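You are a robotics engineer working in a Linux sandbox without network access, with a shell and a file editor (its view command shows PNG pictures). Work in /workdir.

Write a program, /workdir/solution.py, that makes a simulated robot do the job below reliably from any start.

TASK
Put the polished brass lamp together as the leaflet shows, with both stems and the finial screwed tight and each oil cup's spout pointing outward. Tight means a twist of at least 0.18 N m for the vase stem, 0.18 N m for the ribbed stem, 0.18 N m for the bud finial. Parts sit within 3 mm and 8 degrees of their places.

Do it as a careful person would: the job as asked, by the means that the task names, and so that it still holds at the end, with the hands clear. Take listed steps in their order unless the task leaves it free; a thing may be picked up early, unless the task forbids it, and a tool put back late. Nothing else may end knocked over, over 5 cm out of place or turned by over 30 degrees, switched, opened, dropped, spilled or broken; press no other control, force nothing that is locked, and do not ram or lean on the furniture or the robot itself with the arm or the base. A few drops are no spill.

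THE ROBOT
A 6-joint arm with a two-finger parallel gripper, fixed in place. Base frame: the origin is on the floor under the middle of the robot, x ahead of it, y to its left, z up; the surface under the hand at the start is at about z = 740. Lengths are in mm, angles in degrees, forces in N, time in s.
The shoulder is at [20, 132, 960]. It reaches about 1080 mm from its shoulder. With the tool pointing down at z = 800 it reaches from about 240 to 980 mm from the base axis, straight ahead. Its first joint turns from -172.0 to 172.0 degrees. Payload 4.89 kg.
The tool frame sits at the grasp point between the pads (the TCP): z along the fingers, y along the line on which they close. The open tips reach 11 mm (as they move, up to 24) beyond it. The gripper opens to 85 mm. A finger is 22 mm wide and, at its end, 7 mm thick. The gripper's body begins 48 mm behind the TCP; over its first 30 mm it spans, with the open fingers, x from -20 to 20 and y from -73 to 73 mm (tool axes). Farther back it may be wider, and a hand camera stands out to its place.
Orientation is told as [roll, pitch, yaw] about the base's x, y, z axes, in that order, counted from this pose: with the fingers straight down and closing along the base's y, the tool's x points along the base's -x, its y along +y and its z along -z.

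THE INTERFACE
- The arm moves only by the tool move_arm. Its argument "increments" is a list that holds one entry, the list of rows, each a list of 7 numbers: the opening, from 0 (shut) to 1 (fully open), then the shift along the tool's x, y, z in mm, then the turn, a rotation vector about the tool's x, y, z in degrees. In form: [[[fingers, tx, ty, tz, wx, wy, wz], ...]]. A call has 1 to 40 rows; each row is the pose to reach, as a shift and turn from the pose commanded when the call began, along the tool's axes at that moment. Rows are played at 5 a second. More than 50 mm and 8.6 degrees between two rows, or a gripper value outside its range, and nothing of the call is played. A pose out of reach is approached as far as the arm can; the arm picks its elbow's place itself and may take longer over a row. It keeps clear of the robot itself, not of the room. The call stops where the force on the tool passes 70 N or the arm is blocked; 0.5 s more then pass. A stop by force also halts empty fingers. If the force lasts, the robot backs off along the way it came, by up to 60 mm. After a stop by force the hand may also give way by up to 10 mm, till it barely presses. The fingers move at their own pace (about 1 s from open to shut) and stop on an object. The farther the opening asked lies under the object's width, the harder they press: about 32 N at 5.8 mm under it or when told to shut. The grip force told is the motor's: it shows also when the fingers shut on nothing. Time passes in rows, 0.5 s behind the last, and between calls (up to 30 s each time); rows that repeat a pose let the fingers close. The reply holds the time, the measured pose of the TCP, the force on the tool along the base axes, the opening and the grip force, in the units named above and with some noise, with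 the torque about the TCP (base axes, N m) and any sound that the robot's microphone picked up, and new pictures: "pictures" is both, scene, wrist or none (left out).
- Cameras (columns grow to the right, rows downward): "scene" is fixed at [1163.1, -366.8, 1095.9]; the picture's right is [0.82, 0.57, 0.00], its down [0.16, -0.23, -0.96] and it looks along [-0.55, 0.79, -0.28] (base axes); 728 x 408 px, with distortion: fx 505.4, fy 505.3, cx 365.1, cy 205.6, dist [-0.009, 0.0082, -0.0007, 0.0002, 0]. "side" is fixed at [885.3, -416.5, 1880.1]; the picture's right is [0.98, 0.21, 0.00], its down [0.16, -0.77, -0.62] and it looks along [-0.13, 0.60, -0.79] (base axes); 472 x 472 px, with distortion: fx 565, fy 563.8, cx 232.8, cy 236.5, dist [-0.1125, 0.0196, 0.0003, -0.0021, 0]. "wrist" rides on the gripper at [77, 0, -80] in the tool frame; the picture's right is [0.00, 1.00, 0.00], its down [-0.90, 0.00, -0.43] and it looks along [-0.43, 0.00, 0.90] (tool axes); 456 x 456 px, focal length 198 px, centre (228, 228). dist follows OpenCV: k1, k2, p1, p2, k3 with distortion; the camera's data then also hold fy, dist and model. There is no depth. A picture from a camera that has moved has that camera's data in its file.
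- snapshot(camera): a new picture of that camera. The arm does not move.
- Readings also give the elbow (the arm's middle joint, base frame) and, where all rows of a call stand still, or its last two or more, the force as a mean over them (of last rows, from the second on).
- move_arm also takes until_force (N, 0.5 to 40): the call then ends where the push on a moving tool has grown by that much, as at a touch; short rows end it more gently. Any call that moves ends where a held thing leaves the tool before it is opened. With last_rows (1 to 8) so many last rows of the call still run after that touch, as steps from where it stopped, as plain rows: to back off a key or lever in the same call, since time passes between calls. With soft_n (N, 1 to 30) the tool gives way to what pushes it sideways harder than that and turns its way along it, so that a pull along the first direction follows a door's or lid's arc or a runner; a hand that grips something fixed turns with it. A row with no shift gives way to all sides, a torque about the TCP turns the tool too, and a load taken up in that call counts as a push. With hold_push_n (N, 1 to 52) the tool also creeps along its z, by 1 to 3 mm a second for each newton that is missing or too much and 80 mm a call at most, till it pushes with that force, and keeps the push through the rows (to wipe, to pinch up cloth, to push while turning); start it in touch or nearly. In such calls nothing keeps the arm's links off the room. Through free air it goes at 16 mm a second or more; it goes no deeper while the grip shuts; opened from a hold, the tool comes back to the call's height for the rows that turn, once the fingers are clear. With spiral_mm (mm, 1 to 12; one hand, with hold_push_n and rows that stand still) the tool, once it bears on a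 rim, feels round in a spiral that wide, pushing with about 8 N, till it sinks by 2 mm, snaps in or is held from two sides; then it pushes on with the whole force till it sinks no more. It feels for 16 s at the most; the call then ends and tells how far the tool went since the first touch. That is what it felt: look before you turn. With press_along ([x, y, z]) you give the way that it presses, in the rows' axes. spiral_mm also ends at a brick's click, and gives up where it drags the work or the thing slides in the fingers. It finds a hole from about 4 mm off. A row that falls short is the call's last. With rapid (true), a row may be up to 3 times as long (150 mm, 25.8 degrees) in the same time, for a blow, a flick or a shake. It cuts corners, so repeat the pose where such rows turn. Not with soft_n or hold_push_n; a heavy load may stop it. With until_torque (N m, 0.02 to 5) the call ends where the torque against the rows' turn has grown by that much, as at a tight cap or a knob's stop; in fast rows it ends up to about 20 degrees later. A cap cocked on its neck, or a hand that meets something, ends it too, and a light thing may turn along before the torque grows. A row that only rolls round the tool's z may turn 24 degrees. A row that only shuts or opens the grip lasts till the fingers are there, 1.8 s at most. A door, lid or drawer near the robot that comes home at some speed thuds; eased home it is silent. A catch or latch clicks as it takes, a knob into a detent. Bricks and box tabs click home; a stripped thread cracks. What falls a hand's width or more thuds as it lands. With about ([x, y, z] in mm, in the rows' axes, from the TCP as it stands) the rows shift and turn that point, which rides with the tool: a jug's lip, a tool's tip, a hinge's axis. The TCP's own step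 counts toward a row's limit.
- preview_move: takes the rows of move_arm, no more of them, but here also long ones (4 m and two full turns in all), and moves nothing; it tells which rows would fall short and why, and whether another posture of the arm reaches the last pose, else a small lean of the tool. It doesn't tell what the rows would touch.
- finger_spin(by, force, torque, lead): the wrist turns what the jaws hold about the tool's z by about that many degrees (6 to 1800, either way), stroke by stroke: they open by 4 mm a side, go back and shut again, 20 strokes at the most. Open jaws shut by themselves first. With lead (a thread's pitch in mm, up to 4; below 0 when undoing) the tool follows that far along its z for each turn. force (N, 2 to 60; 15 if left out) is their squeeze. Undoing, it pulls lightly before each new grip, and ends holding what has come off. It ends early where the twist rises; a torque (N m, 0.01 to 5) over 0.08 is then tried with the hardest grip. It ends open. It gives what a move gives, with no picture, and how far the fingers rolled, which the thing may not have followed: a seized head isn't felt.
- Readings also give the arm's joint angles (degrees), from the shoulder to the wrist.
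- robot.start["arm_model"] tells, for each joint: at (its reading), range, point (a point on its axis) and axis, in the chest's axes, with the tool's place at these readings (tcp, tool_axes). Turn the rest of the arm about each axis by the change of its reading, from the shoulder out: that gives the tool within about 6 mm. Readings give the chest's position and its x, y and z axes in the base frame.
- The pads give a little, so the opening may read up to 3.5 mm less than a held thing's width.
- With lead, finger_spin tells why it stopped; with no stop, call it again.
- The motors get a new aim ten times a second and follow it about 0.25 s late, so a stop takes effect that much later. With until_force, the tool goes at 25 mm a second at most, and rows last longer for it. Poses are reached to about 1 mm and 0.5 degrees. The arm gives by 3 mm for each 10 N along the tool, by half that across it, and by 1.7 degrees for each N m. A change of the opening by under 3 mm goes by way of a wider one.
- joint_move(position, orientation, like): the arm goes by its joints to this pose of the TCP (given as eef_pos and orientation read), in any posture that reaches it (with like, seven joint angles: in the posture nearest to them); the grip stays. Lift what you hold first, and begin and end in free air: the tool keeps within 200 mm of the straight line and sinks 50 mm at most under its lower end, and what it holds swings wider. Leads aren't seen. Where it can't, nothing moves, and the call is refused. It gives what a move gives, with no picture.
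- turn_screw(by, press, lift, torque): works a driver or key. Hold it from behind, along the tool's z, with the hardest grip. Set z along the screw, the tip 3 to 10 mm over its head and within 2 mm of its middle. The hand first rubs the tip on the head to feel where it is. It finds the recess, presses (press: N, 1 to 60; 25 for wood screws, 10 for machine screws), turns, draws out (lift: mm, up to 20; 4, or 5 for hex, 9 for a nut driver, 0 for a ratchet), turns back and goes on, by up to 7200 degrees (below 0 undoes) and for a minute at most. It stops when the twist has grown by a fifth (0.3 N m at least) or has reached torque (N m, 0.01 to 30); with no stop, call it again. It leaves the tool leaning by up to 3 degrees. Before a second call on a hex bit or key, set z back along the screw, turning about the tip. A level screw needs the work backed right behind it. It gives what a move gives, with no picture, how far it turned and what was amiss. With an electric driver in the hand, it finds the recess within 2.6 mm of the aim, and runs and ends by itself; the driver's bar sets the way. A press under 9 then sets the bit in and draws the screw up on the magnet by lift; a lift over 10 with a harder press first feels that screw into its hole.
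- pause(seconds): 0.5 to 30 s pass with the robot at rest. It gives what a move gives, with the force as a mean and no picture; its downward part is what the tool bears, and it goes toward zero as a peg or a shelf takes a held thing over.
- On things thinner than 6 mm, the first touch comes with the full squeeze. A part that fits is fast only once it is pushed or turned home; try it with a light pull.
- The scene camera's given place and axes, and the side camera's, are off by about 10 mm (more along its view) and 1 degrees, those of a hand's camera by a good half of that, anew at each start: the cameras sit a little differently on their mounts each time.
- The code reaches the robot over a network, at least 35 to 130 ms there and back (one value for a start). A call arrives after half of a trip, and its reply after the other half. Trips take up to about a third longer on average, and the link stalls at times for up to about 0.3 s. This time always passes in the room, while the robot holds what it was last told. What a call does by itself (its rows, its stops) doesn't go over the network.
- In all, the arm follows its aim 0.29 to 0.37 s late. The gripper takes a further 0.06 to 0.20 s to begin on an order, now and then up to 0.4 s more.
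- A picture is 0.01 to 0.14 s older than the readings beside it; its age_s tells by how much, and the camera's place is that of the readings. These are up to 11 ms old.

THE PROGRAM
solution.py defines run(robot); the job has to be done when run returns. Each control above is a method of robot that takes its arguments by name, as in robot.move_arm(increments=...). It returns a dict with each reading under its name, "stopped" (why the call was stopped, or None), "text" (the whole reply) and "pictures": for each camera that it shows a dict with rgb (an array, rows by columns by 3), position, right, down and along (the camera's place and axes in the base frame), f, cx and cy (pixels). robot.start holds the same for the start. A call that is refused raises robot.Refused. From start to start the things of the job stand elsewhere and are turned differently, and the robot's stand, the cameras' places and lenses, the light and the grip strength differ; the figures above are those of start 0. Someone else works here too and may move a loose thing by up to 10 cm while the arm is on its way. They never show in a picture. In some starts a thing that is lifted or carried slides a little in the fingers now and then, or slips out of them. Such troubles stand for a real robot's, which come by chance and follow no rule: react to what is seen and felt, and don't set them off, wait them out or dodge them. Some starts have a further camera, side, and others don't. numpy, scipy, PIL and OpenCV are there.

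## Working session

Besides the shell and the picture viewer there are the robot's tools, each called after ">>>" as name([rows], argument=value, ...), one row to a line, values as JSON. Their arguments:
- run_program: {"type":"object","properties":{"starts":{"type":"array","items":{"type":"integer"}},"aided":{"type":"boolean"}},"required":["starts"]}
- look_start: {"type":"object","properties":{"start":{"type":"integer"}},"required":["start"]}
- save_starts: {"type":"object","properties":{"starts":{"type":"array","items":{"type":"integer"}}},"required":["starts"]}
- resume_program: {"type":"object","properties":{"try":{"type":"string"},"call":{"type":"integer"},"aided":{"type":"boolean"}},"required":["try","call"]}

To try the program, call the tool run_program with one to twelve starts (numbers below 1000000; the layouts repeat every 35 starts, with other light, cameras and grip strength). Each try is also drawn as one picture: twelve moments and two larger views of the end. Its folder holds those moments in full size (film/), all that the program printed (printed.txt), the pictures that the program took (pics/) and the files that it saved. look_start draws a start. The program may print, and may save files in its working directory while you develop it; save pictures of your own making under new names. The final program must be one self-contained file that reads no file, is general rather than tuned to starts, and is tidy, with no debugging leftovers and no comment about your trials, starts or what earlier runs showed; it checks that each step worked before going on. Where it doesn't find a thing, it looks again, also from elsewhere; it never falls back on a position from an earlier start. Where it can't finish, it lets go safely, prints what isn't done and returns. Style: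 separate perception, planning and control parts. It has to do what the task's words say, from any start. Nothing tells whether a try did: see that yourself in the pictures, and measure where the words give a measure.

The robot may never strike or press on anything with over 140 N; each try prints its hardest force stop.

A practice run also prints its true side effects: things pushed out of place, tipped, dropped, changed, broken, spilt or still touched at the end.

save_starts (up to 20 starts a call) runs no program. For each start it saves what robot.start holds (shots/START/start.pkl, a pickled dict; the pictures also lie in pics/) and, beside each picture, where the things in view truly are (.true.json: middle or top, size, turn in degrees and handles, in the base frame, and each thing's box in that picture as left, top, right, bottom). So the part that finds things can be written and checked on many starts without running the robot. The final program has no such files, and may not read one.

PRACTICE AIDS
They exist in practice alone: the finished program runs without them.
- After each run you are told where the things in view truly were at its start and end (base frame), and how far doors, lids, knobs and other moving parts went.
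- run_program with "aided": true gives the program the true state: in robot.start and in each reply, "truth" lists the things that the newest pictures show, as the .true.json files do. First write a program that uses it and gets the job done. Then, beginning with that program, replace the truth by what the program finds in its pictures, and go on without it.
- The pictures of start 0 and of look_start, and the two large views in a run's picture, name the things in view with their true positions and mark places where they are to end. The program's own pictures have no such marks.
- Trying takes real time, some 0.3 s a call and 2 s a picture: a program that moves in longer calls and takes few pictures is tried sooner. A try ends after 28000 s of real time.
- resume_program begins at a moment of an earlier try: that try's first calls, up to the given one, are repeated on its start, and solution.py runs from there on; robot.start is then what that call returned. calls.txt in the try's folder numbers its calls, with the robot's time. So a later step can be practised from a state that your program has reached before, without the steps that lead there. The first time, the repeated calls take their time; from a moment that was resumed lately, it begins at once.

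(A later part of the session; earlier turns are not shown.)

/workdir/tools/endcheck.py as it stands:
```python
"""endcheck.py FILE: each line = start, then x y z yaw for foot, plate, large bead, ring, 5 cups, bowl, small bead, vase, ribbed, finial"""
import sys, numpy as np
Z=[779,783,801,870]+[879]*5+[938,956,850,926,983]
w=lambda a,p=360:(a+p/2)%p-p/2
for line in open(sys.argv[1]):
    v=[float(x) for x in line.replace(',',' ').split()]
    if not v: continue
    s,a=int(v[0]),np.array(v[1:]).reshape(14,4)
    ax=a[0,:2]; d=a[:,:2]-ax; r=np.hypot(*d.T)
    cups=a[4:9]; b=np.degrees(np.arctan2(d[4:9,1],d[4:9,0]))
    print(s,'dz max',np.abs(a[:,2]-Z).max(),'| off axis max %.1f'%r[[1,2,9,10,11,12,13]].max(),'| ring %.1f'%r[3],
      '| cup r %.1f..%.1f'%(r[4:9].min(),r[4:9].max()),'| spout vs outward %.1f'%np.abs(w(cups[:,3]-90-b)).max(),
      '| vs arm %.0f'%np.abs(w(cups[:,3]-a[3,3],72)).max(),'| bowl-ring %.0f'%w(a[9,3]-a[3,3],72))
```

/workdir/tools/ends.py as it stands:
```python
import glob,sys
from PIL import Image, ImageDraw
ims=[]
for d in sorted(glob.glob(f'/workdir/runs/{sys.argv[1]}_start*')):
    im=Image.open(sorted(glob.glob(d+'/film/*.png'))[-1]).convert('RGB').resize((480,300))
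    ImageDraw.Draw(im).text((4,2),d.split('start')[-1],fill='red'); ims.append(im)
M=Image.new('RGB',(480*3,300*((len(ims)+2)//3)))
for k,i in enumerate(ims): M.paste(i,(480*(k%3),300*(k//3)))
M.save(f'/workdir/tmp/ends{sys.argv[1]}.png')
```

>>> run_program(starts=[241,242,243,244,245,246,247,248,249,250,251,252])

```text
start 241: the program ran to its end; ended at 1182 s after 391 calls; force stops 0; side effects: none; picture: runs/053_start241/film.png
truly, at the start (base frame, mm): lamp foot middle [731.0, 87.0, 779.0], turned -43.0 degrees; drip plate middle [512.0, 140.0, 751.0], turned -19.0 degrees; large bead middle [454.0, 450.0, 747.0], turned 160.0 degrees; five-armed ring middle [750.0, 302.0, 751.0], turned -100.0 degrees; oil cup middle [677.0, -288.0, 754.0], turned -172.0 degrees; oil cup middle [624.0, -117.0, 754.0], turned 129.0 degrees; oil cup middle [849.0, -398.0, 754.0], turned -12.0 degrees; oil cup middle [721.0, -479.0, 754.0], turned -179.0 degrees; oil cup middle [508.0, -79.0, 754.0], turned -173.0 degrees; lipped bowl middle [772.0, -140.0, 752.0], turned 125.0 degrees; small bead middle [576.0, 6.0, 746.0], turned 5.0 degrees; vase stem middle [657.0, 451.0, 781.0], turned 141.0 degrees; ribbed stem middle [874.0, 342.0, 785.0], turned -163.0 degrees; bud finial middle [543.0, -265.0, 761.0], turned -177.0 degrees
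truly, at the end (base frame, mm): lamp foot middle [731.0, 88.0, 779.0], turned -43.0 degrees; drip plate middle [732.0, 88.0, 783.0], turned -19.0 degrees; large bead middle [732.0, 88.0, 801.0], turned 120.0 degrees; five-armed ring middle [726.0, 88.0, 870.0], turned -93.0 degrees; oil cup middle [714.0, 156.0, 879.0], turned -166.0 degrees; oil cup middle [706.0, 22.0, 879.0], turned -22.0 degrees; oil cup middle [787.0, 43.0, 879.0], turned 50.0 degrees; oil cup middle [662.0, 92.0, 879.0], turned -94.0 degrees; oil cup middle [791.0, 126.0, 879.0], turned 123.0 degrees; lipped bowl middle [732.0, 87.0, 938.0], turned 126.0 degrees; small bead middle [732.0, 87.0, 956.0], turned 15.0 degrees; vase stem middle [731.0, 88.0, 850.0], turned 81.0 degrees; ribbed stem middle [731.0, 88.0, 926.0], turned 150.0 degrees; bud finial middle [731.0, 88.0, 983.0], turned -171.0 degrees
The vase stem is screwed down to 0.50 N m.
The ribbed stem is screwed down to 0.50 N m.
Looking again: the part has slipped in the fingers, or out of them
The bud finial is screwed down to 0.50 N m.
The lamp is together.

start 242: the program ran to its end; ended at 1323 s after 442 calls; force stops 0; side effects: none; picture: runs/053_start242/film.png
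truly, at the start (base frame, mm): lamp foot middle [585.0, 379.0, 779.0], turned -155.0 degrees; drip plate middle [382.0, 440.0, 751.0], turned -47.0 degrees; large bead middle [172.0, 530.0, 747.0], turned 128.0 degrees; five-armed ring middle [508.0, 583.0, 751.0], turned -145.0 degrees; oil cup middle [500.0, 257.0, 754.0], turned 90.0 degrees; oil cup middle [758.0, -48.0, 754.0], turned 98.0 degrees; oil cup middle [699.0, 153.0, 754.0], turned 170.0 degrees; oil cup middle [877.0, 111.0, 754.0], turned -146.0 degrees; oil cup middle [720.0, 439.0, 754.0], turned -138.0 degrees; lipped bowl middle [786.0, 304.0, 752.0], turned -55.0 degrees; small bead middle [814.0, 64.0, 746.0], turned 18.0 degrees; vase stem middle [283.0, 316.0, 781.0], turned -56.0 degrees; ribbed stem middle [524.0, 782.0, 785.0], turned 33.0 degrees; bud finial middle [1046.0, 224.0, 761.0], turned 63.0 degrees
truly, at the end (base frame, mm): lamp foot middle [585.0, 379.0, 779.0], turned -155.0 degrees; drip plate middle [585.0, 380.0, 783.0], turned -67.0 degrees; large bead middle [585.0, 380.0, 801.0], turned 89.0 degrees; five-armed ring middle [581.0, 384.0, 870.0], turned -135.0 degrees; oil cup middle [535.0, 429.0, 879.0], turned -134.0 degrees; oil cup middle [655.0, 369.0, 879.0], turned 81.0 degrees; oil cup middle [598.0, 310.0, 879.0], turned 9.0 degrees; oil cup middle [617.0, 443.0, 879.0], turned 154.0 degrees; oil cup middle [523.0, 347.0, 879.0], turned -62.0 degrees; lipped bowl middle [585.0, 380.0, 938.0], turned -57.0 degrees; small bead middle [586.0, 380.0, 956.0], turned 49.0 degrees; vase stem middle [585.0, 379.0, 850.0], turned -95.0 degrees; ribbed stem middle [585.0, 379.0, 926.0], turned -18.0 degrees; bud finial middle [585.0, 379.0, 983.0], turned 51.0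 degrees
The vase stem is screwed down to 0.50 N m.
The ribbed stem is screwed down to 0.50 N m.
Looking again: the part has slipped in the fingers, or out of them
The bud finial is screwed down to 0.50 N m.
The lamp is together.

start 243: the program ran to its end; ended at 1118 s after 364 calls; force stops 0; side effects: none; picture: runs/053_start243/film.png
truly, at the start (base frame, mm): lamp foot middle [594.0, 587.0, 779.0], turned -25.0 degrees; drip plate middle [259.0, 356.0, 751.0], turned 55.0 degrees; large bead middle [155.0, 611.0, 747.0], turned -130.0 degrees; five-armed ring middle [418.0, 762.0, 751.0], turned 125.0 degrees; oil cup middle [805.0, 258.0, 754.0], turned 21.0 degrees; oil cup middle [480.0, 496.0, 754.0], turned 121.0 degrees; oil cup middle [623.0, 188.0, 754.0], turned 148.0 degrees; oil cup middle [745.0, 137.0, 754.0], turned -34.0 degrees; oil cup middle [527.0, 398.0, 754.0], turned 135.0 degrees; lipped bowl middle [720.0, 464.0, 752.0], turned 12.0 degrees; small bead middle [909.0, 424.0, 746.0], turned -162.0 degrees; vase stem middle [251.0, 683.0, 781.0], turned 165.0 degrees; ribbed stem middle [267.0, 781.0, 785.0], turned -66.0 degrees; bud finial middle [732.0, 335.0, 761.0], turned 140.0 degrees
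truly, at the end (base frame, mm): lamp foot middle [594.0, 587.0, 779.0], turned -26.0 degrees; drip plate middle [595.0, 588.0, 783.0], turned 55.0 degrees; large bead middle [594.0, 588.0, 801.0], turned -160.0 degrees; five-armed ring middle [601.0, 588.0, 870.0], turned 96.0 degrees; oil cup middle [665.0, 595.0, 879.0], turned 96.0 degrees; oil cup middle [542.0, 540.0, 879.0], turned -47.0 degrees; oil cup middle [609.0, 656.0, 879.0], turned 169.0 degrees; oil cup middle [624.0, 523.0, 879.0], turned 25.0 degrees; oil cup middle [534.0, 623.0, 879.0], turned -121.0 degrees; lipped bowl middle [595.0, 587.0, 938.0], turned 29.0 degrees; small bead middle [594.0, 587.0, 956.0], turned -141.0 degrees; vase stem middle [594.0, 587.0, 850.0], turned 110.0 degrees; ribbed stem middle [594.0, 587.0, 926.0], turned -125.0 degrees; bud finial middle [594.0, 587.0, 983.0], turned 127.0 degrees
The vase stem is screwed down to 0.50 N m.
The ribbed stem is screwed down to 0.50 N m.
The bud finial is screwed down to 0.50 N m.
The lamp is together.

start 244: the program ran to its end; ended at 1147 s after 335 calls; force stops 0; side effects: none; picture: runs/053_start244/film.png
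truly, at the start (base frame, mm): lamp foot middle [544.0, 568.0, 779.0], turned -148.0 degrees; drip plate middle [253.0, 496.0, 751.0], turned -28.0 degrees; large bead middle [141.0, 617.0, 747.0], turned 143.0 degrees; five-armed ring middle [378.0, 707.0, 751.0], turned 131.0 degrees; oil cup middle [766.0, 409.0, 754.0], turned 173.0 degrees; oil cup middle [515.0, 310.0, 754.0], turned 148.0 degrees; oil cup middle [737.0, 259.0, 754.0], turned 28.0 degrees; oil cup middle [886.0, 321.0, 754.0], turned -154.0 degrees; oil cup middle [762.0, 172.0, 754.0], turned -132.0 degrees; lipped bowl middle [399.0, 402.0, 752.0], turned -92.0 degrees; small bead middle [685.0, 485.0, 746.0], turned -114.0 degrees; vase stem middle [172.0, 803.0, 781.0], turned -26.0 degrees; ribbed stem middle [288.0, 837.0, 785.0], turned -67.0 degrees; bud finial middle [568.0, 60.0, 761.0], turned 21.0 degrees
truly, at the end (base frame, mm): lamp foot middle [544.0, 567.0, 779.0], turned -149.0 degrees; drip plate middle [545.0, 567.0, 783.0], turned -50.0 degrees; large bead middle [545.0, 567.0, 801.0], turned 112.0 degrees; five-armed ring middle [551.0, 568.0, 870.0], turned 90.0 degrees; oil cup middle [489.0, 526.0, 879.0], turned -54.0 degrees; oil cup middle [616.0, 568.0, 879.0], turned 90.0 degrees; oil cup middle [567.0, 501.0, 879.0], turned 18.0 degrees; oil cup middle [566.0, 635.0, 879.0], turned 162.0 degrees; oil cup middle [487.0, 608.0, 879.0], turned -125.0 degrees; lipped bowl middle [545.0, 568.0, 938.0], turned -124.0 degrees; small bead middle [544.0, 567.0, 956.0], turned -108.0 degrees; vase stem middle [544.0, 567.0, 850.0], turned -79.0 degrees; ribbed stem middle [544.0, 567.0, 926.0], turned -121.0 degrees; bud finial middle [544.0, 567.0, 983.0], turned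 37.0 degrees
The vase stem is screwed down to 0.50 N m.
The ribbed stem is screwed down to 0.46 N m.
The bud finial is screwed down to 0.34 N m.
The lamp is together.

start 245: the program ran to its end; ended at 1261 s after 392 calls; force stops 0; side effects: none; picture: runs/053_start245/film.png
truly, at the start (base frame, mm): lamp foot middle [693.0, 515.0, 779.0], turned -37.0 degrees; drip plate middle [485.0, 378.0, 751.0], turned -39.0 degrees; large bead middle [357.0, 483.0, 747.0], turned 135.0 degrees; five-armed ring middle [593.0, 689.0, 751.0], turned 130.0 degrees; oil cup middle [730.0, 311.0, 754.0], turned -155.0 degrees; oil cup middle [1020.0, 155.0, 754.0], turned -33.0 degrees; oil cup middle [894.0, 92.0, 754.0], turned -30.0 degrees; oil cup middle [622.0, 189.0, 754.0], turned -152.0 degrees; oil cup middle [618.0, 312.0, 754.0], turned 20.0 degrees; lipped bowl middle [893.0, 507.0, 752.0], turned -49.0 degrees; small bead middle [775.0, 230.0, 746.0], turned 118.0 degrees; vase stem middle [516.0, 791.0, 781.0], turned 56.0 degrees; ribbed stem middle [442.0, 733.0, 785.0], turned 121.0 degrees; bud finial middle [677.0, 253.0, 761.0], turned -149.0 degrees
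truly, at the end (base frame, mm): lamp foot middle [693.0, 515.0, 779.0], turned -38.0 degrees; drip plate middle [694.0, 515.0, 783.0], turned -40.0 degrees; large bead middle [693.0, 515.0, 801.0], turned 114.0 degrees; five-armed ring middle [700.0, 513.0, 870.0], turned 79.0 degrees; oil cup middle [728.0, 576.0, 879.0], turned 150.0 degrees; oil cup middle [702.0, 444.0, 879.0], turned 6.0 degrees; oil cup middle [630.0, 485.0, 879.0], turned -66.0 degrees; oil cup middle [645.0, 566.0, 879.0], turned -138.0 degrees; oil cup middle [763.0, 500.0, 879.0], turned 78.0 degrees; lipped bowl middle [694.0, 515.0, 938.0], turned -62.0 degrees; small bead middle [693.0, 514.0, 956.0], turned 136.0 degrees; vase stem middle [693.0, 515.0, 850.0], turned 14.0 degrees; ribbed stem middle [693.0, 515.0, 926.0], turned 73.0 degrees; bud finial middle [693.0, 515.0, 983.0], turned -164.0 degrees
The vase stem is screwed down to 0.50 N m.
The ribbed stem is screwed down to 0.50 N m.
The bud finial is screwed down to 0.50 N m.
The lamp is together.

start 246: the program ran to its end; ended at 1300 s after 409 calls; force stops 0; side effects: none; picture: runs/053_start246/film.png
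truly, at the start (base frame, mm): lamp foot middle [573.0, 558.0, 779.0], turned -37.0 degrees; drip plate middle [253.0, 512.0, 751.0], turned 173.0 degrees; large bead middle [148.0, 772.0, 747.0], turned -103.0 degrees; five-armed ring middle [457.0, 759.0, 751.0], turned 47.0 degrees; oil cup middle [700.0, 615.0, 754.0], turned 37.0 degrees; oil cup middle [716.0, 387.0, 754.0], turned -78.0 degrees; oil cup middle [728.0, 505.0, 754.0], turned -64.0 degrees; oil cup middle [745.0, 224.0, 754.0], turned -4.0 degrees; oil cup middle [441.0, 379.0, 754.0], turned -166.0 degrees; lipped bowl middle [488.0, 281.0, 752.0], turned 30.0 degrees; small bead middle [881.0, 384.0, 746.0], turned 17.0 degrees; vase stem middle [514.0, 442.0, 781.0], turned -90.0 degrees; ribbed stem middle [376.0, 888.0, 785.0], turned 158.0 degrees; bud finial middle [873.0, 316.0, 761.0], turned 34.0 degrees
truly, at the end (base frame, mm): lamp foot middle [572.0, 557.0, 779.0], turned -38.0 degrees; drip plate middle [572.0, 558.0, 783.0], turned 146.0 degrees; large bead middle [572.0, 558.0, 801.0], turned -145.0 degrees; five-armed ring middle [573.0, 551.0, 870.0], turned 14.0 degrees; oil cup middle [588.0, 489.0, 879.0], turned 14.0 degrees; oil cup middle [517.0, 602.0, 879.0], turned -129.0 degrees; oil cup middle [512.0, 521.0, 879.0], turned -58.0 degrees; oil cup middle [642.0, 553.0, 879.0], turned 86.0 degrees; oil cup middle [598.0, 623.0, 879.0], turned 158.0 degrees; lipped bowl middle [573.0, 557.0, 938.0], turned 16.0 degrees; small bead middle [573.0, 557.0, 956.0], turned 35.0 degrees; vase stem middle [572.0, 557.0, 850.0], turned -102.0 degrees; ribbed stem middle [572.0, 557.0, 926.0], turned 104.0 degrees; bud finial middle [572.0, 557.0, 983.0], turned 24.0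 degrees
The vase stem is screwed down to 0.50 N m.
The ribbed stem is screwed down to 0.50 N m.
The bud finial is screwed down to 0.37 N m.
The lamp is together.

start 247: the program ran to its end; ended at 1248 s after 392 calls; force stops 0; side effects: none; picture: runs/053_start247/film.png
truly, at the start (base frame, mm): lamp foot middle [752.0, 535.0, 779.0], turned -107.0 degrees; drip plate middle [425.0, 460.0, 751.0], turned 95.0 degrees; large bead middle [319.0, 709.0, 747.0], turned -94.0 degrees; five-armed ring middle [549.0, 629.0, 751.0], turned 46.0 degrees; oil cup middle [886.0, 210.0, 754.0], turned -100.0 degrees; oil cup middle [1014.0, 276.0, 754.0], turned 160.0 degrees; oil cup middle [791.0, 257.0, 754.0], turned -91.0 degrees; oil cup middle [663.0, 338.0, 754.0], turned 13.0 degrees; oil cup middle [967.0, 351.0, 754.0], turned 66.0 degrees; lipped bowl middle [844.0, 391.0, 752.0], turned -54.0 degrees; small bead middle [676.0, 419.0, 746.0], turned -136.0 degrees; vase stem middle [534.0, 803.0, 781.0], turned 148.0 degrees; ribbed stem middle [412.0, 829.0, 785.0], turned -7.0 degrees; bud finial middle [776.0, 115.0, 761.0], turned -168.0 degrees
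truly, at the end (base frame, mm): lamp foot middle [719.0, 509.0, 779.0], turned -105.0 degrees; drip plate middle [720.0, 509.0, 783.0], turned 85.0 degrees; large bead middle [720.0, 509.0, 801.0], turned -122.0 degrees; five-armed ring middle [720.0, 503.0, 870.0], turned 9.0 degrees; oil cup middle [669.0, 559.0, 879.0], turned -135.0 degrees; oil cup middle [751.0, 573.0, 879.0], turned 153.0 degrees; oil cup middle [656.0, 477.0, 879.0], turned -63.0 degrees; oil cup middle [730.0, 440.0, 879.0], turned 8.0 degrees; oil cup middle [788.0, 499.0, 879.0], turned 80.0 degrees; lipped bowl middle [720.0, 510.0, 938.0], turned -58.0 degrees; small bead middle [719.0, 509.0, 956.0], turned -135.0 degrees; vase stem middle [719.0, 509.0, 850.0], turned 99.0 degrees; ribbed stem middle [719.0, 509.0, 926.0], turned -63.0 degrees; bud finial middle [719.0, 509.0, 983.0], turned -170.0 degrees
The vase stem is screwed down to 0.50 N m.
The ribbed stem is screwed down to 0.50 N m.
The bud finial is screwed down to 0.50 N m.
The lamp is together.

start 248: the program ran to its end; ended at 1090 s after 379 calls; force stops 0; side effects: none; picture: runs/053_start248/film.png
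truly, at the start (base frame, mm): lamp foot middle [643.0, 512.0, 779.0], turned -143.0 degrees; drip plate middle [419.0, 540.0, 751.0], turned -46.0 degrees; large bead middle [333.0, 641.0, 747.0], turned 55.0 degrees; five-armed ring middle [549.0, 686.0, 751.0], turned -60.0 degrees; oil cup middle [460.0, 377.0, 754.0], turned -35.0 degrees; oil cup middle [591.0, 149.0, 754.0], turned 71.0 degrees; oil cup middle [809.0, 225.0, 754.0], turned -28.0 degrees; oil cup middle [610.0, 315.0, 754.0], turned 115.0 degrees; oil cup middle [724.0, 29.0, 754.0], turned 2.0 degrees; lipped bowl middle [901.0, 363.0, 752.0], turned 150.0 degrees; small bead middle [763.0, 167.0, 746.0], turned -170.0 degrees; vase stem middle [236.0, 663.0, 781.0], turned -13.0 degrees; ribbed stem middle [371.0, 802.0, 785.0], turned -130.0 degrees; bud finial middle [930.0, 141.0, 761.0], turned -29.0 degrees
truly, at the end (base frame, mm): lamp foot middle [643.0, 512.0, 779.0], turned -143.0 degrees; drip plate middle [643.0, 513.0, 783.0], turned -56.0 degrees; large bead middle [643.0, 512.0, 801.0], turned 41.0 degrees; five-armed ring middle [637.0, 508.0, 870.0], turned -58.0 degrees; oil cup middle [583.0, 474.0, 879.0], turned -58.0 degrees; oil cup middle [589.0, 556.0, 879.0], turned -129.0 degrees; oil cup middle [660.0, 443.0, 879.0], turned 14.0 degrees; oil cup middle [669.0, 577.0, 879.0], turned 158.0 degrees; oil cup middle [713.0, 507.0, 879.0], turned 87.0 degrees; lipped bowl middle [643.0, 513.0, 938.0], turned 162.0 degrees; small bead middle [642.0, 512.0, 956.0], turned -141.0 degrees; vase stem middle [643.0, 512.0, 850.0], turned -64.0 degrees; ribbed stem middle [643.0, 512.0, 926.0], turned 172.0 degrees; bud finial middle [643.0, 512.0, 983.0], turned -30.0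 degrees
The vase stem is screwed down to 0.50 N m.
The ribbed stem is screwed down to 0.50 N m.
Looking again: the fingers did not close properly on the oil cup
The bud finial is screwed down to 0.50 N m.
The lamp is together.

start 249: the program ran to its end; ended at 1137 s after 389 calls; force stops 0; side effects: none; picture: runs/053_start249/film.png
truly, at the start (base frame, mm): lamp foot middle [655.0, 385.0, 779.0], turned -154.0 degrees; drip plate middle [406.0, 509.0, 751.0], turned -42.0 degrees; large bead middle [488.0, 678.0, 747.0], turned 27.0 degrees; five-armed ring middle [355.0, 796.0, 751.0], turned 125.0 degrees; oil cup middle [774.0, 307.0, 754.0], turned 129.0 degrees; oil cup middle [962.0, 140.0, 754.0], turned 16.0 degrees; oil cup middle [699.0, 96.0, 754.0], turned -105.0 degrees; oil cup middle [751.0, 486.0, 754.0], turned 76.0 degrees; oil cup middle [898.0, 259.0, 754.0], turned 132.0 degrees; lipped bowl middle [519.0, 290.0, 752.0], turned 71.0 degrees; small bead middle [787.0, 178.0, 746.0], turned -36.0 degrees; vase stem middle [244.0, 523.0, 781.0], turned -126.0 degrees; ribbed stem middle [633.0, 886.0, 785.0], turned -145.0 degrees; bud finial middle [850.0, 432.0, 761.0], turned 142.0 degrees
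truly, at the end (base frame, mm): lamp foot middle [654.0, 385.0, 779.0], turned -154.0 degrees; drip plate middle [654.0, 384.0, 783.0], turned -61.0 degrees; large bead middle [655.0, 384.0, 801.0], turned -3.0 degrees; five-armed ring middle [660.0, 383.0, 870.0], turned 71.0 degrees; oil cup middle [654.0, 314.0, 879.0], turned 0.0 degrees; oil cup middle [721.0, 363.0, 879.0], turned 71.0 degrees; oil cup middle [614.0, 443.0, 879.0], turned -145.0 degrees; oil cup middle [587.0, 364.0, 879.0], turned -73.0 degrees; oil cup middle [697.0, 441.0, 879.0], turned 143.0 degrees; lipped bowl middle [655.0, 385.0, 938.0], turned 75.0 degrees; small bead middle [654.0, 384.0, 956.0], turned -17.0 degrees; vase stem middle [654.0, 385.0, 850.0], turned -179.0 degrees; ribbed stem middle [654.0, 385.0, 926.0], turned 158.0 degrees; bud finial middle [654.0, 385.0, 983.0], turned 105.0 degrees
The vase stem is screwed down to 0.50 N m.
The ribbed stem is screwed down to 0.50 N m.
The bud finial is screwed down to 0.50 N m.
The lamp is together.

start 250: the program ran to its end; ended at 1480 s after 535 calls; force stops 0; side effects: none; picture: runs/053_start250/film.png
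truly, at the start (base frame, mm): lamp foot middle [719.0, 538.0, 779.0], turned -38.0 degrees; drip plate middle [294.0, 473.0, 751.0], turned -28.0 degrees; large bead middle [313.0, 776.0, 747.0], turned 55.0 degrees; five-armed ring middle [476.0, 633.0, 751.0], turned 141.0 degrees; oil cup middle [974.0, 375.0, 754.0], turned -72.0 degrees; oil cup middle [483.0, 432.0, 754.0], turned -170.0 degrees; oil cup middle [669.0, 262.0, 754.0], turned 111.0 degrees; oil cup middle [567.0, 502.0, 754.0], turned -94.0 degrees; oil cup middle [628.0, 396.0, 754.0], turned -153.0 degrees; lipped bowl middle [808.0, 388.0, 752.0], turned -118.0 degrees; small bead middle [699.0, 108.0, 746.0], turned 27.0 degrees; vase stem middle [544.0, 920.0, 781.0], turned -89.0 degrees; ribbed stem middle [436.0, 768.0, 785.0], turned 39.0 degrees; bud finial middle [735.0, 184.0, 761.0], turned 15.0 degrees
truly, at the end (base frame, mm): lamp foot middle [704.0, 528.0, 779.0], turned -38.0 degrees; drip plate middle [705.0, 529.0, 783.0], turned -48.0 degrees; large bead middle [705.0, 528.0, 801.0], turned 29.0 degrees; five-armed ring middle [706.0, 533.0, 870.0], turned 163.0 degrees; oil cup middle [648.0, 485.0, 879.0], turned -53.0 degrees; oil cup middle [726.0, 594.0, 879.0], turned 162.0 degrees; oil cup middle [775.0, 528.0, 879.0], turned 90.0 degrees; oil cup middle [648.0, 568.0, 879.0], turned -125.0 degrees; oil cup middle [728.0, 461.0, 879.0], turned 19.0 degrees; lipped bowl middle [705.0, 528.0, 938.0], turned -123.0 degrees; small bead middle [704.0, 528.0, 956.0], turned 58.0 degrees; vase stem middle [704.0, 528.0, 850.0], turned -138.0 degrees; ribbed stem middle [704.0, 528.0, 926.0], turned -8.0 degrees; bud finial middle [704.0, 528.0, 983.0], turned -153.0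 degrees
Looking again: something has been moved near the oil cup
The vase stem is screwed down to 0.50 N m.
The ribbed stem is screwed down to 0.50 N m.
Looking again: the part has slipped in the fingers, or out of them
The bud finial is screwed down to 0.50 N m.
The lamp is together.

start 251: the program ran to its end; ended at 1319 s after 445 calls; force stops 0; side effects: none; picture: runs/053_start251/film.png
truly, at the start (base frame, mm): lamp foot middle [561.0, 553.0, 779.0], turned -42.0 degrees; drip plate middle [277.0, 546.0, 751.0], turned 52.0 degrees; large bead middle [189.0, 822.0, 747.0], turned -49.0 degrees; five-armed ring middle [467.0, 800.0, 751.0], turned -20.0 degrees; oil cup middle [694.0, 496.0, 754.0], turned 123.0 degrees; oil cup middle [756.0, 426.0, 754.0], turned -147.0 degrees; oil cup middle [755.0, 307.0, 754.0], turned 4.0 degrees; oil cup middle [425.0, 593.0, 754.0], turned -35.0 degrees; oil cup middle [895.0, 478.0, 754.0], turned -17.0 degrees; lipped bowl middle [779.0, 578.0, 752.0], turned -162.0 degrees; small bead middle [615.0, 342.0, 746.0], turned -97.0 degrees; vase stem middle [279.0, 836.0, 781.0], turned 116.0 degrees; ribbed stem middle [155.0, 673.0, 785.0], turned -57.0 degrees; bud finial middle [842.0, 398.0, 761.0], turned 108.0 degrees
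truly, at the end (base frame, mm): lamp foot middle [561.0, 553.0, 779.0], turned -43.0 degrees; drip plate middle [561.0, 553.0, 783.0], turned 32.0 degrees; large bead middle [561.0, 554.0, 801.0], turned -80.0 degrees; five-armed ring middle [557.0, 550.0, 870.0], turned -53.0 degrees; oil cup middle [503.0, 594.0, 879.0], turned -124.0 degrees; oil cup middle [582.0, 621.0, 879.0], turned 164.0 degrees; oil cup middle [632.0, 556.0, 879.0], turned 91.0 degrees; oil cup middle [505.0, 512.0, 879.0], turned -52.0 degrees; oil cup middle [585.0, 488.0, 879.0], turned 19.0 degrees; lipped bowl middle [561.0, 554.0, 938.0], turned -124.0 degrees; small bead middle [561.0, 553.0, 956.0], turned -80.0 degrees; vase stem middle [561.0, 553.0, 850.0], turned 61.0 degrees; ribbed stem middle [561.0, 553.0, 926.0], turned -110.0 degrees; bud finial middle [561.0, 553.0, 983.0], turned 93.0 degrees
The vase stem is screwed down to 0.50 N m.
The ribbed stem is screwed down to 0.50 N m.
Looking again: something has been moved near the oil cup
The bud finial is screwed down to 0.50 N m.
The lamp is together.

start 252: the program ran to its end; ended at 1214 s after 422 calls; force stops 0; side effects: none; picture: runs/053_start252/film.png
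truly, at the start (base frame, mm): lamp foot middle [582.0, -281.0, 779.0], turned 141.0 degrees; drip plate middle [548.0, -57.0, 751.0], turned -103.0 degrees; large bead middle [731.0, 94.0, 747.0], turned 0.0 degrees; five-armed ring middle [766.0, -72.0, 751.0], turned -80.0 degrees; oil cup middle [597.0, -579.0, 754.0], turned -31.0 degrees; oil cup middle [565.0, -454.0, 754.0], turned 21.0 degrees; oil cup middle [726.0, -507.0, 754.0], turned 7.0 degrees; oil cup middle [532.0, -677.0, 754.0], turned 62.0 degrees; oil cup middle [854.0, -577.0, 754.0], turned 155.0 degrees; lipped bowl middle [758.0, -334.0, 752.0], turned 137.0 degrees; small bead middle [861.0, -684.0, 746.0], turned 18.0 degrees; vase stem middle [502.0, 83.0, 781.0], turned 84.0 degrees; ribbed stem middle [882.0, 187.0, 785.0], turned -34.0 degrees; bud finial middle [748.0, -436.0, 761.0], turned 60.0 degrees
truly, at the end (base frame, mm): lamp foot middle [582.0, -281.0, 779.0], turned 141.0 degrees; drip plate middle [583.0, -281.0, 783.0], turned -123.0 degrees; large bead middle [583.0, -281.0, 801.0], turned -40.0 degrees; five-armed ring middle [578.0, -278.0, 870.0], turned -132.0 degrees; oil cup middle [597.0, -350.0, 879.0], turned 11.0 degrees; oil cup middle [530.0, -234.0, 879.0], turned -132.0 degrees; oil cup middle [522.0, -317.0, 879.0], turned -60.0 degrees; oil cup middle [653.0, -289.0, 879.0], turned 83.0 degrees; oil cup middle [611.0, -218.0, 879.0], turned 156.0 degrees; lipped bowl middle [583.0, -282.0, 938.0], turned 159.0 degrees; small bead middle [582.0, -281.0, 956.0], turned -65.0 degrees; vase stem middle [582.0, -281.0, 850.0], turned 30.0 degrees; ribbed stem middle [582.0, -281.0, 926.0], turned -115.0 degrees; bud finial middle [582.0, -281.0,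 983.0], turned 33.0 degrees
The vase stem is screwed down to 0.50 N m.
The ribbed stem is screwed down to 0.50 N m.
The bud finial is screwed down to 0.50 N m.
The lamp is together.
```

```bash
cd /workdir && cat > tmp/end053.txt <<'EOF'
241 731 88 779 -43 732 88 783 -19 732 88 801 120 726 88 870 -93 714 156 879 -166 706 22 879 -22 787 43 879 50 662 92 879 -94 791 126 879 123 732 87 938 126 732 87 956 15 731 88 850 81 731 88 926 150 731 88 983 -171
242 585 379 779 -155 585 380 783 -67 585 380 801 89 581 384 870 -135 535 429 879 -134 655 369 879 81 598 310 879 9 617 443 879 154 523 347 879 -62 585 380 938 -57 586 380 956 49 585 379 850 -95 585 379 926 -18 585 379 983 51
243 594 587 779 -26 595 588 783 55 594 588 801 -160 601 588 870 96 665 595 879 96 542 540 879 -47 609 656 879 169 624 523 879 25 534 623 879 -121 595 587 938 29 594 587 956 -141 594 587 850 110 594 587 926 -125 594 587 983 127
244 544 567 779 -149 545 567 783 -50 545 567 801 112 551 568 870 90 489 526 879 -54 616 568 879 90 567 501 879 18 566 635 879 162 487 608 879 -125 545 568 938 -124 544 567 956 -108 544 567 850 -79 544 567 926 -121 544 567 983 37
245 693 515 779 -38 694 515 783 -40 693 515 801 114 700 513 870 79 728 576 879 150 702 444 879 6 630 485 879 -66 645 566 879 -138 763 500 879 78 694 515 938 -62 693 514 956 136 693 515 850 14 693 515 926 73 693 515 983 -164
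246 572 557 779 -38 572 558 783 146 572 558 801 -145 573 551 870 14 588 489 879 14 517 602 879 -129 512 521 879 -58 642 553 879 86 598 623 879 158 573 557 938 16 573 557 956 35 572 557 850 -102 572 557 926 104 572 557 983 24
247 719 509 779 -105 720 509 783 85 720 509 801 -122 720 503 870 9 669 559 879 -135 751 573 879 153 656 477 879 -63 730 440 879 8 788 499 879 80 720 510 938 -58 719 509 956 -135 719 509 850 99 719 509 926 -63 719 509 983 -170
248 643 512 779 -143 643 513 783 -56 643 512 801 41 637 508 870 -58 583 474 879 -58 589 556 879 -129 660 443 879 14 669 577 879 158 713 507 879 87 643 513 938 162 642 512 956 -141 643 512 850 -64 643 512 926 172 643 512 983 -30
249 654 385 779 -154 654 384 783 -61 655 384 801 -3 660 383 870 71 654 314 879 0 721 363 879 71 614 443 879 -145 587 364 879 -73 697 441 879 143 655 385 938 75 654 384 956 -17 654 385 850 -179 654 385 926 158 654 385 983 105
250 704 528 779 -38 705 529 783 -48 705 528 801 29 706 533 870 163 648 485 879 -53 726 594 879 162 775 528 879 90 648 568 879 -125 728 461 879 19 705 528 938 -123 704 528 956 58 704 528 850 -138 704 528 926 -8 704 528 983 -153
251 561 553 779 -43 561 553 783 32 561 554 801 -80 557 550 870 -53 503 594 879 -124 582 621 879 164 632 556 879 91 505 512 879 -52 585 488 879 19 561 554 938 -124 561 553 956 -80 561 553 850 61 561 553 926 -110 561 553 983 93
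252 582 -281 779 141 583 -281 783 -123 583 -281 801 -40 578 -278 870 -132 597 -350 879 11 530 -234 879 -132 522 -317 879 -60 653 -289 879 83 611 -218 879 156 583 -282 938 159 582 -281 956 -65 582 -281 850 30 582 -281 926 -115 582 -281 983 33
EOF
python tools/endcheck.py tmp/end053.txt; python tools/ends.py 053; cmp solution.py runs/053_start241/solution.py && echo same
```

```text
241 dz max 0.0 | off axis max 1.4 | ring 5.0 | cup r 69.1..71.8 | spout vs outward 1.3 | vs arm 1 | bowl-ring 3
242 dz max 0.0 | off axis max 1.4 | ring 6.4 | cup r 69.8..71.6 | spout vs outward 1.7 | vs arm 1 | bowl-ring 6
243 dz max 0.0 | off axis max 1.4 | ring 7.1 | cup r 70.0..71.4 | spout vs outward 1.3 | vs arm 1 | bowl-ring 5
244 dz max 0.0 | off axis max 1.4 | ring 7.1 | cup r 68.6..72.0 | spout vs outward 1.2 | vs arm 1 | bowl-ring 2
245 dz max 0.0 | off axis max 1.0 | ring 7.3 | cup r 69.8..71.6 | spout vs outward 1.5 | vs arm 1 | bowl-ring 3
246 dz max 0.0 | off axis max 1.0 | ring 6.1 | cup r 69.9..71.1 | spout vs outward 1.0 | vs arm 1 | bowl-ring 2
247 dz max 0.0 | off axis max 1.4 | ring 6.1 | cup r 69.7..71.6 | spout vs outward 1.8 | vs arm 1 | bowl-ring 5
248 dz max 0.0 | off axis max 1.0 | ring 7.2 | cup r 69.7..71.1 | spout vs outward 1.1 | vs arm 1 | bowl-ring 4
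249 dz max 0.0 | off axis max 1.4 | ring 6.3 | cup r 70.2..71.0 | spout vs outward 0.8 | vs arm 1 | bowl-ring 4
250 dz max 0.0 | off axis max 1.4 | ring 5.4 | cup r 68.8..71.2 | spout vs outward 0.7 | vs arm 1 | bowl-ring 2
251 dz max 0.0 | off axis max 1.0 | ring 5.0 | cup r 69.3..71.2 | spout vs outward 1.8 | vs arm 1 | bowl-ring 1
252 dz max 0.0 | off axis max 1.4 | ring 5.0 | cup r 69.4..71.4 | spout vs outward 1.3 | vs arm 1 | bowl-ring 3
same
```

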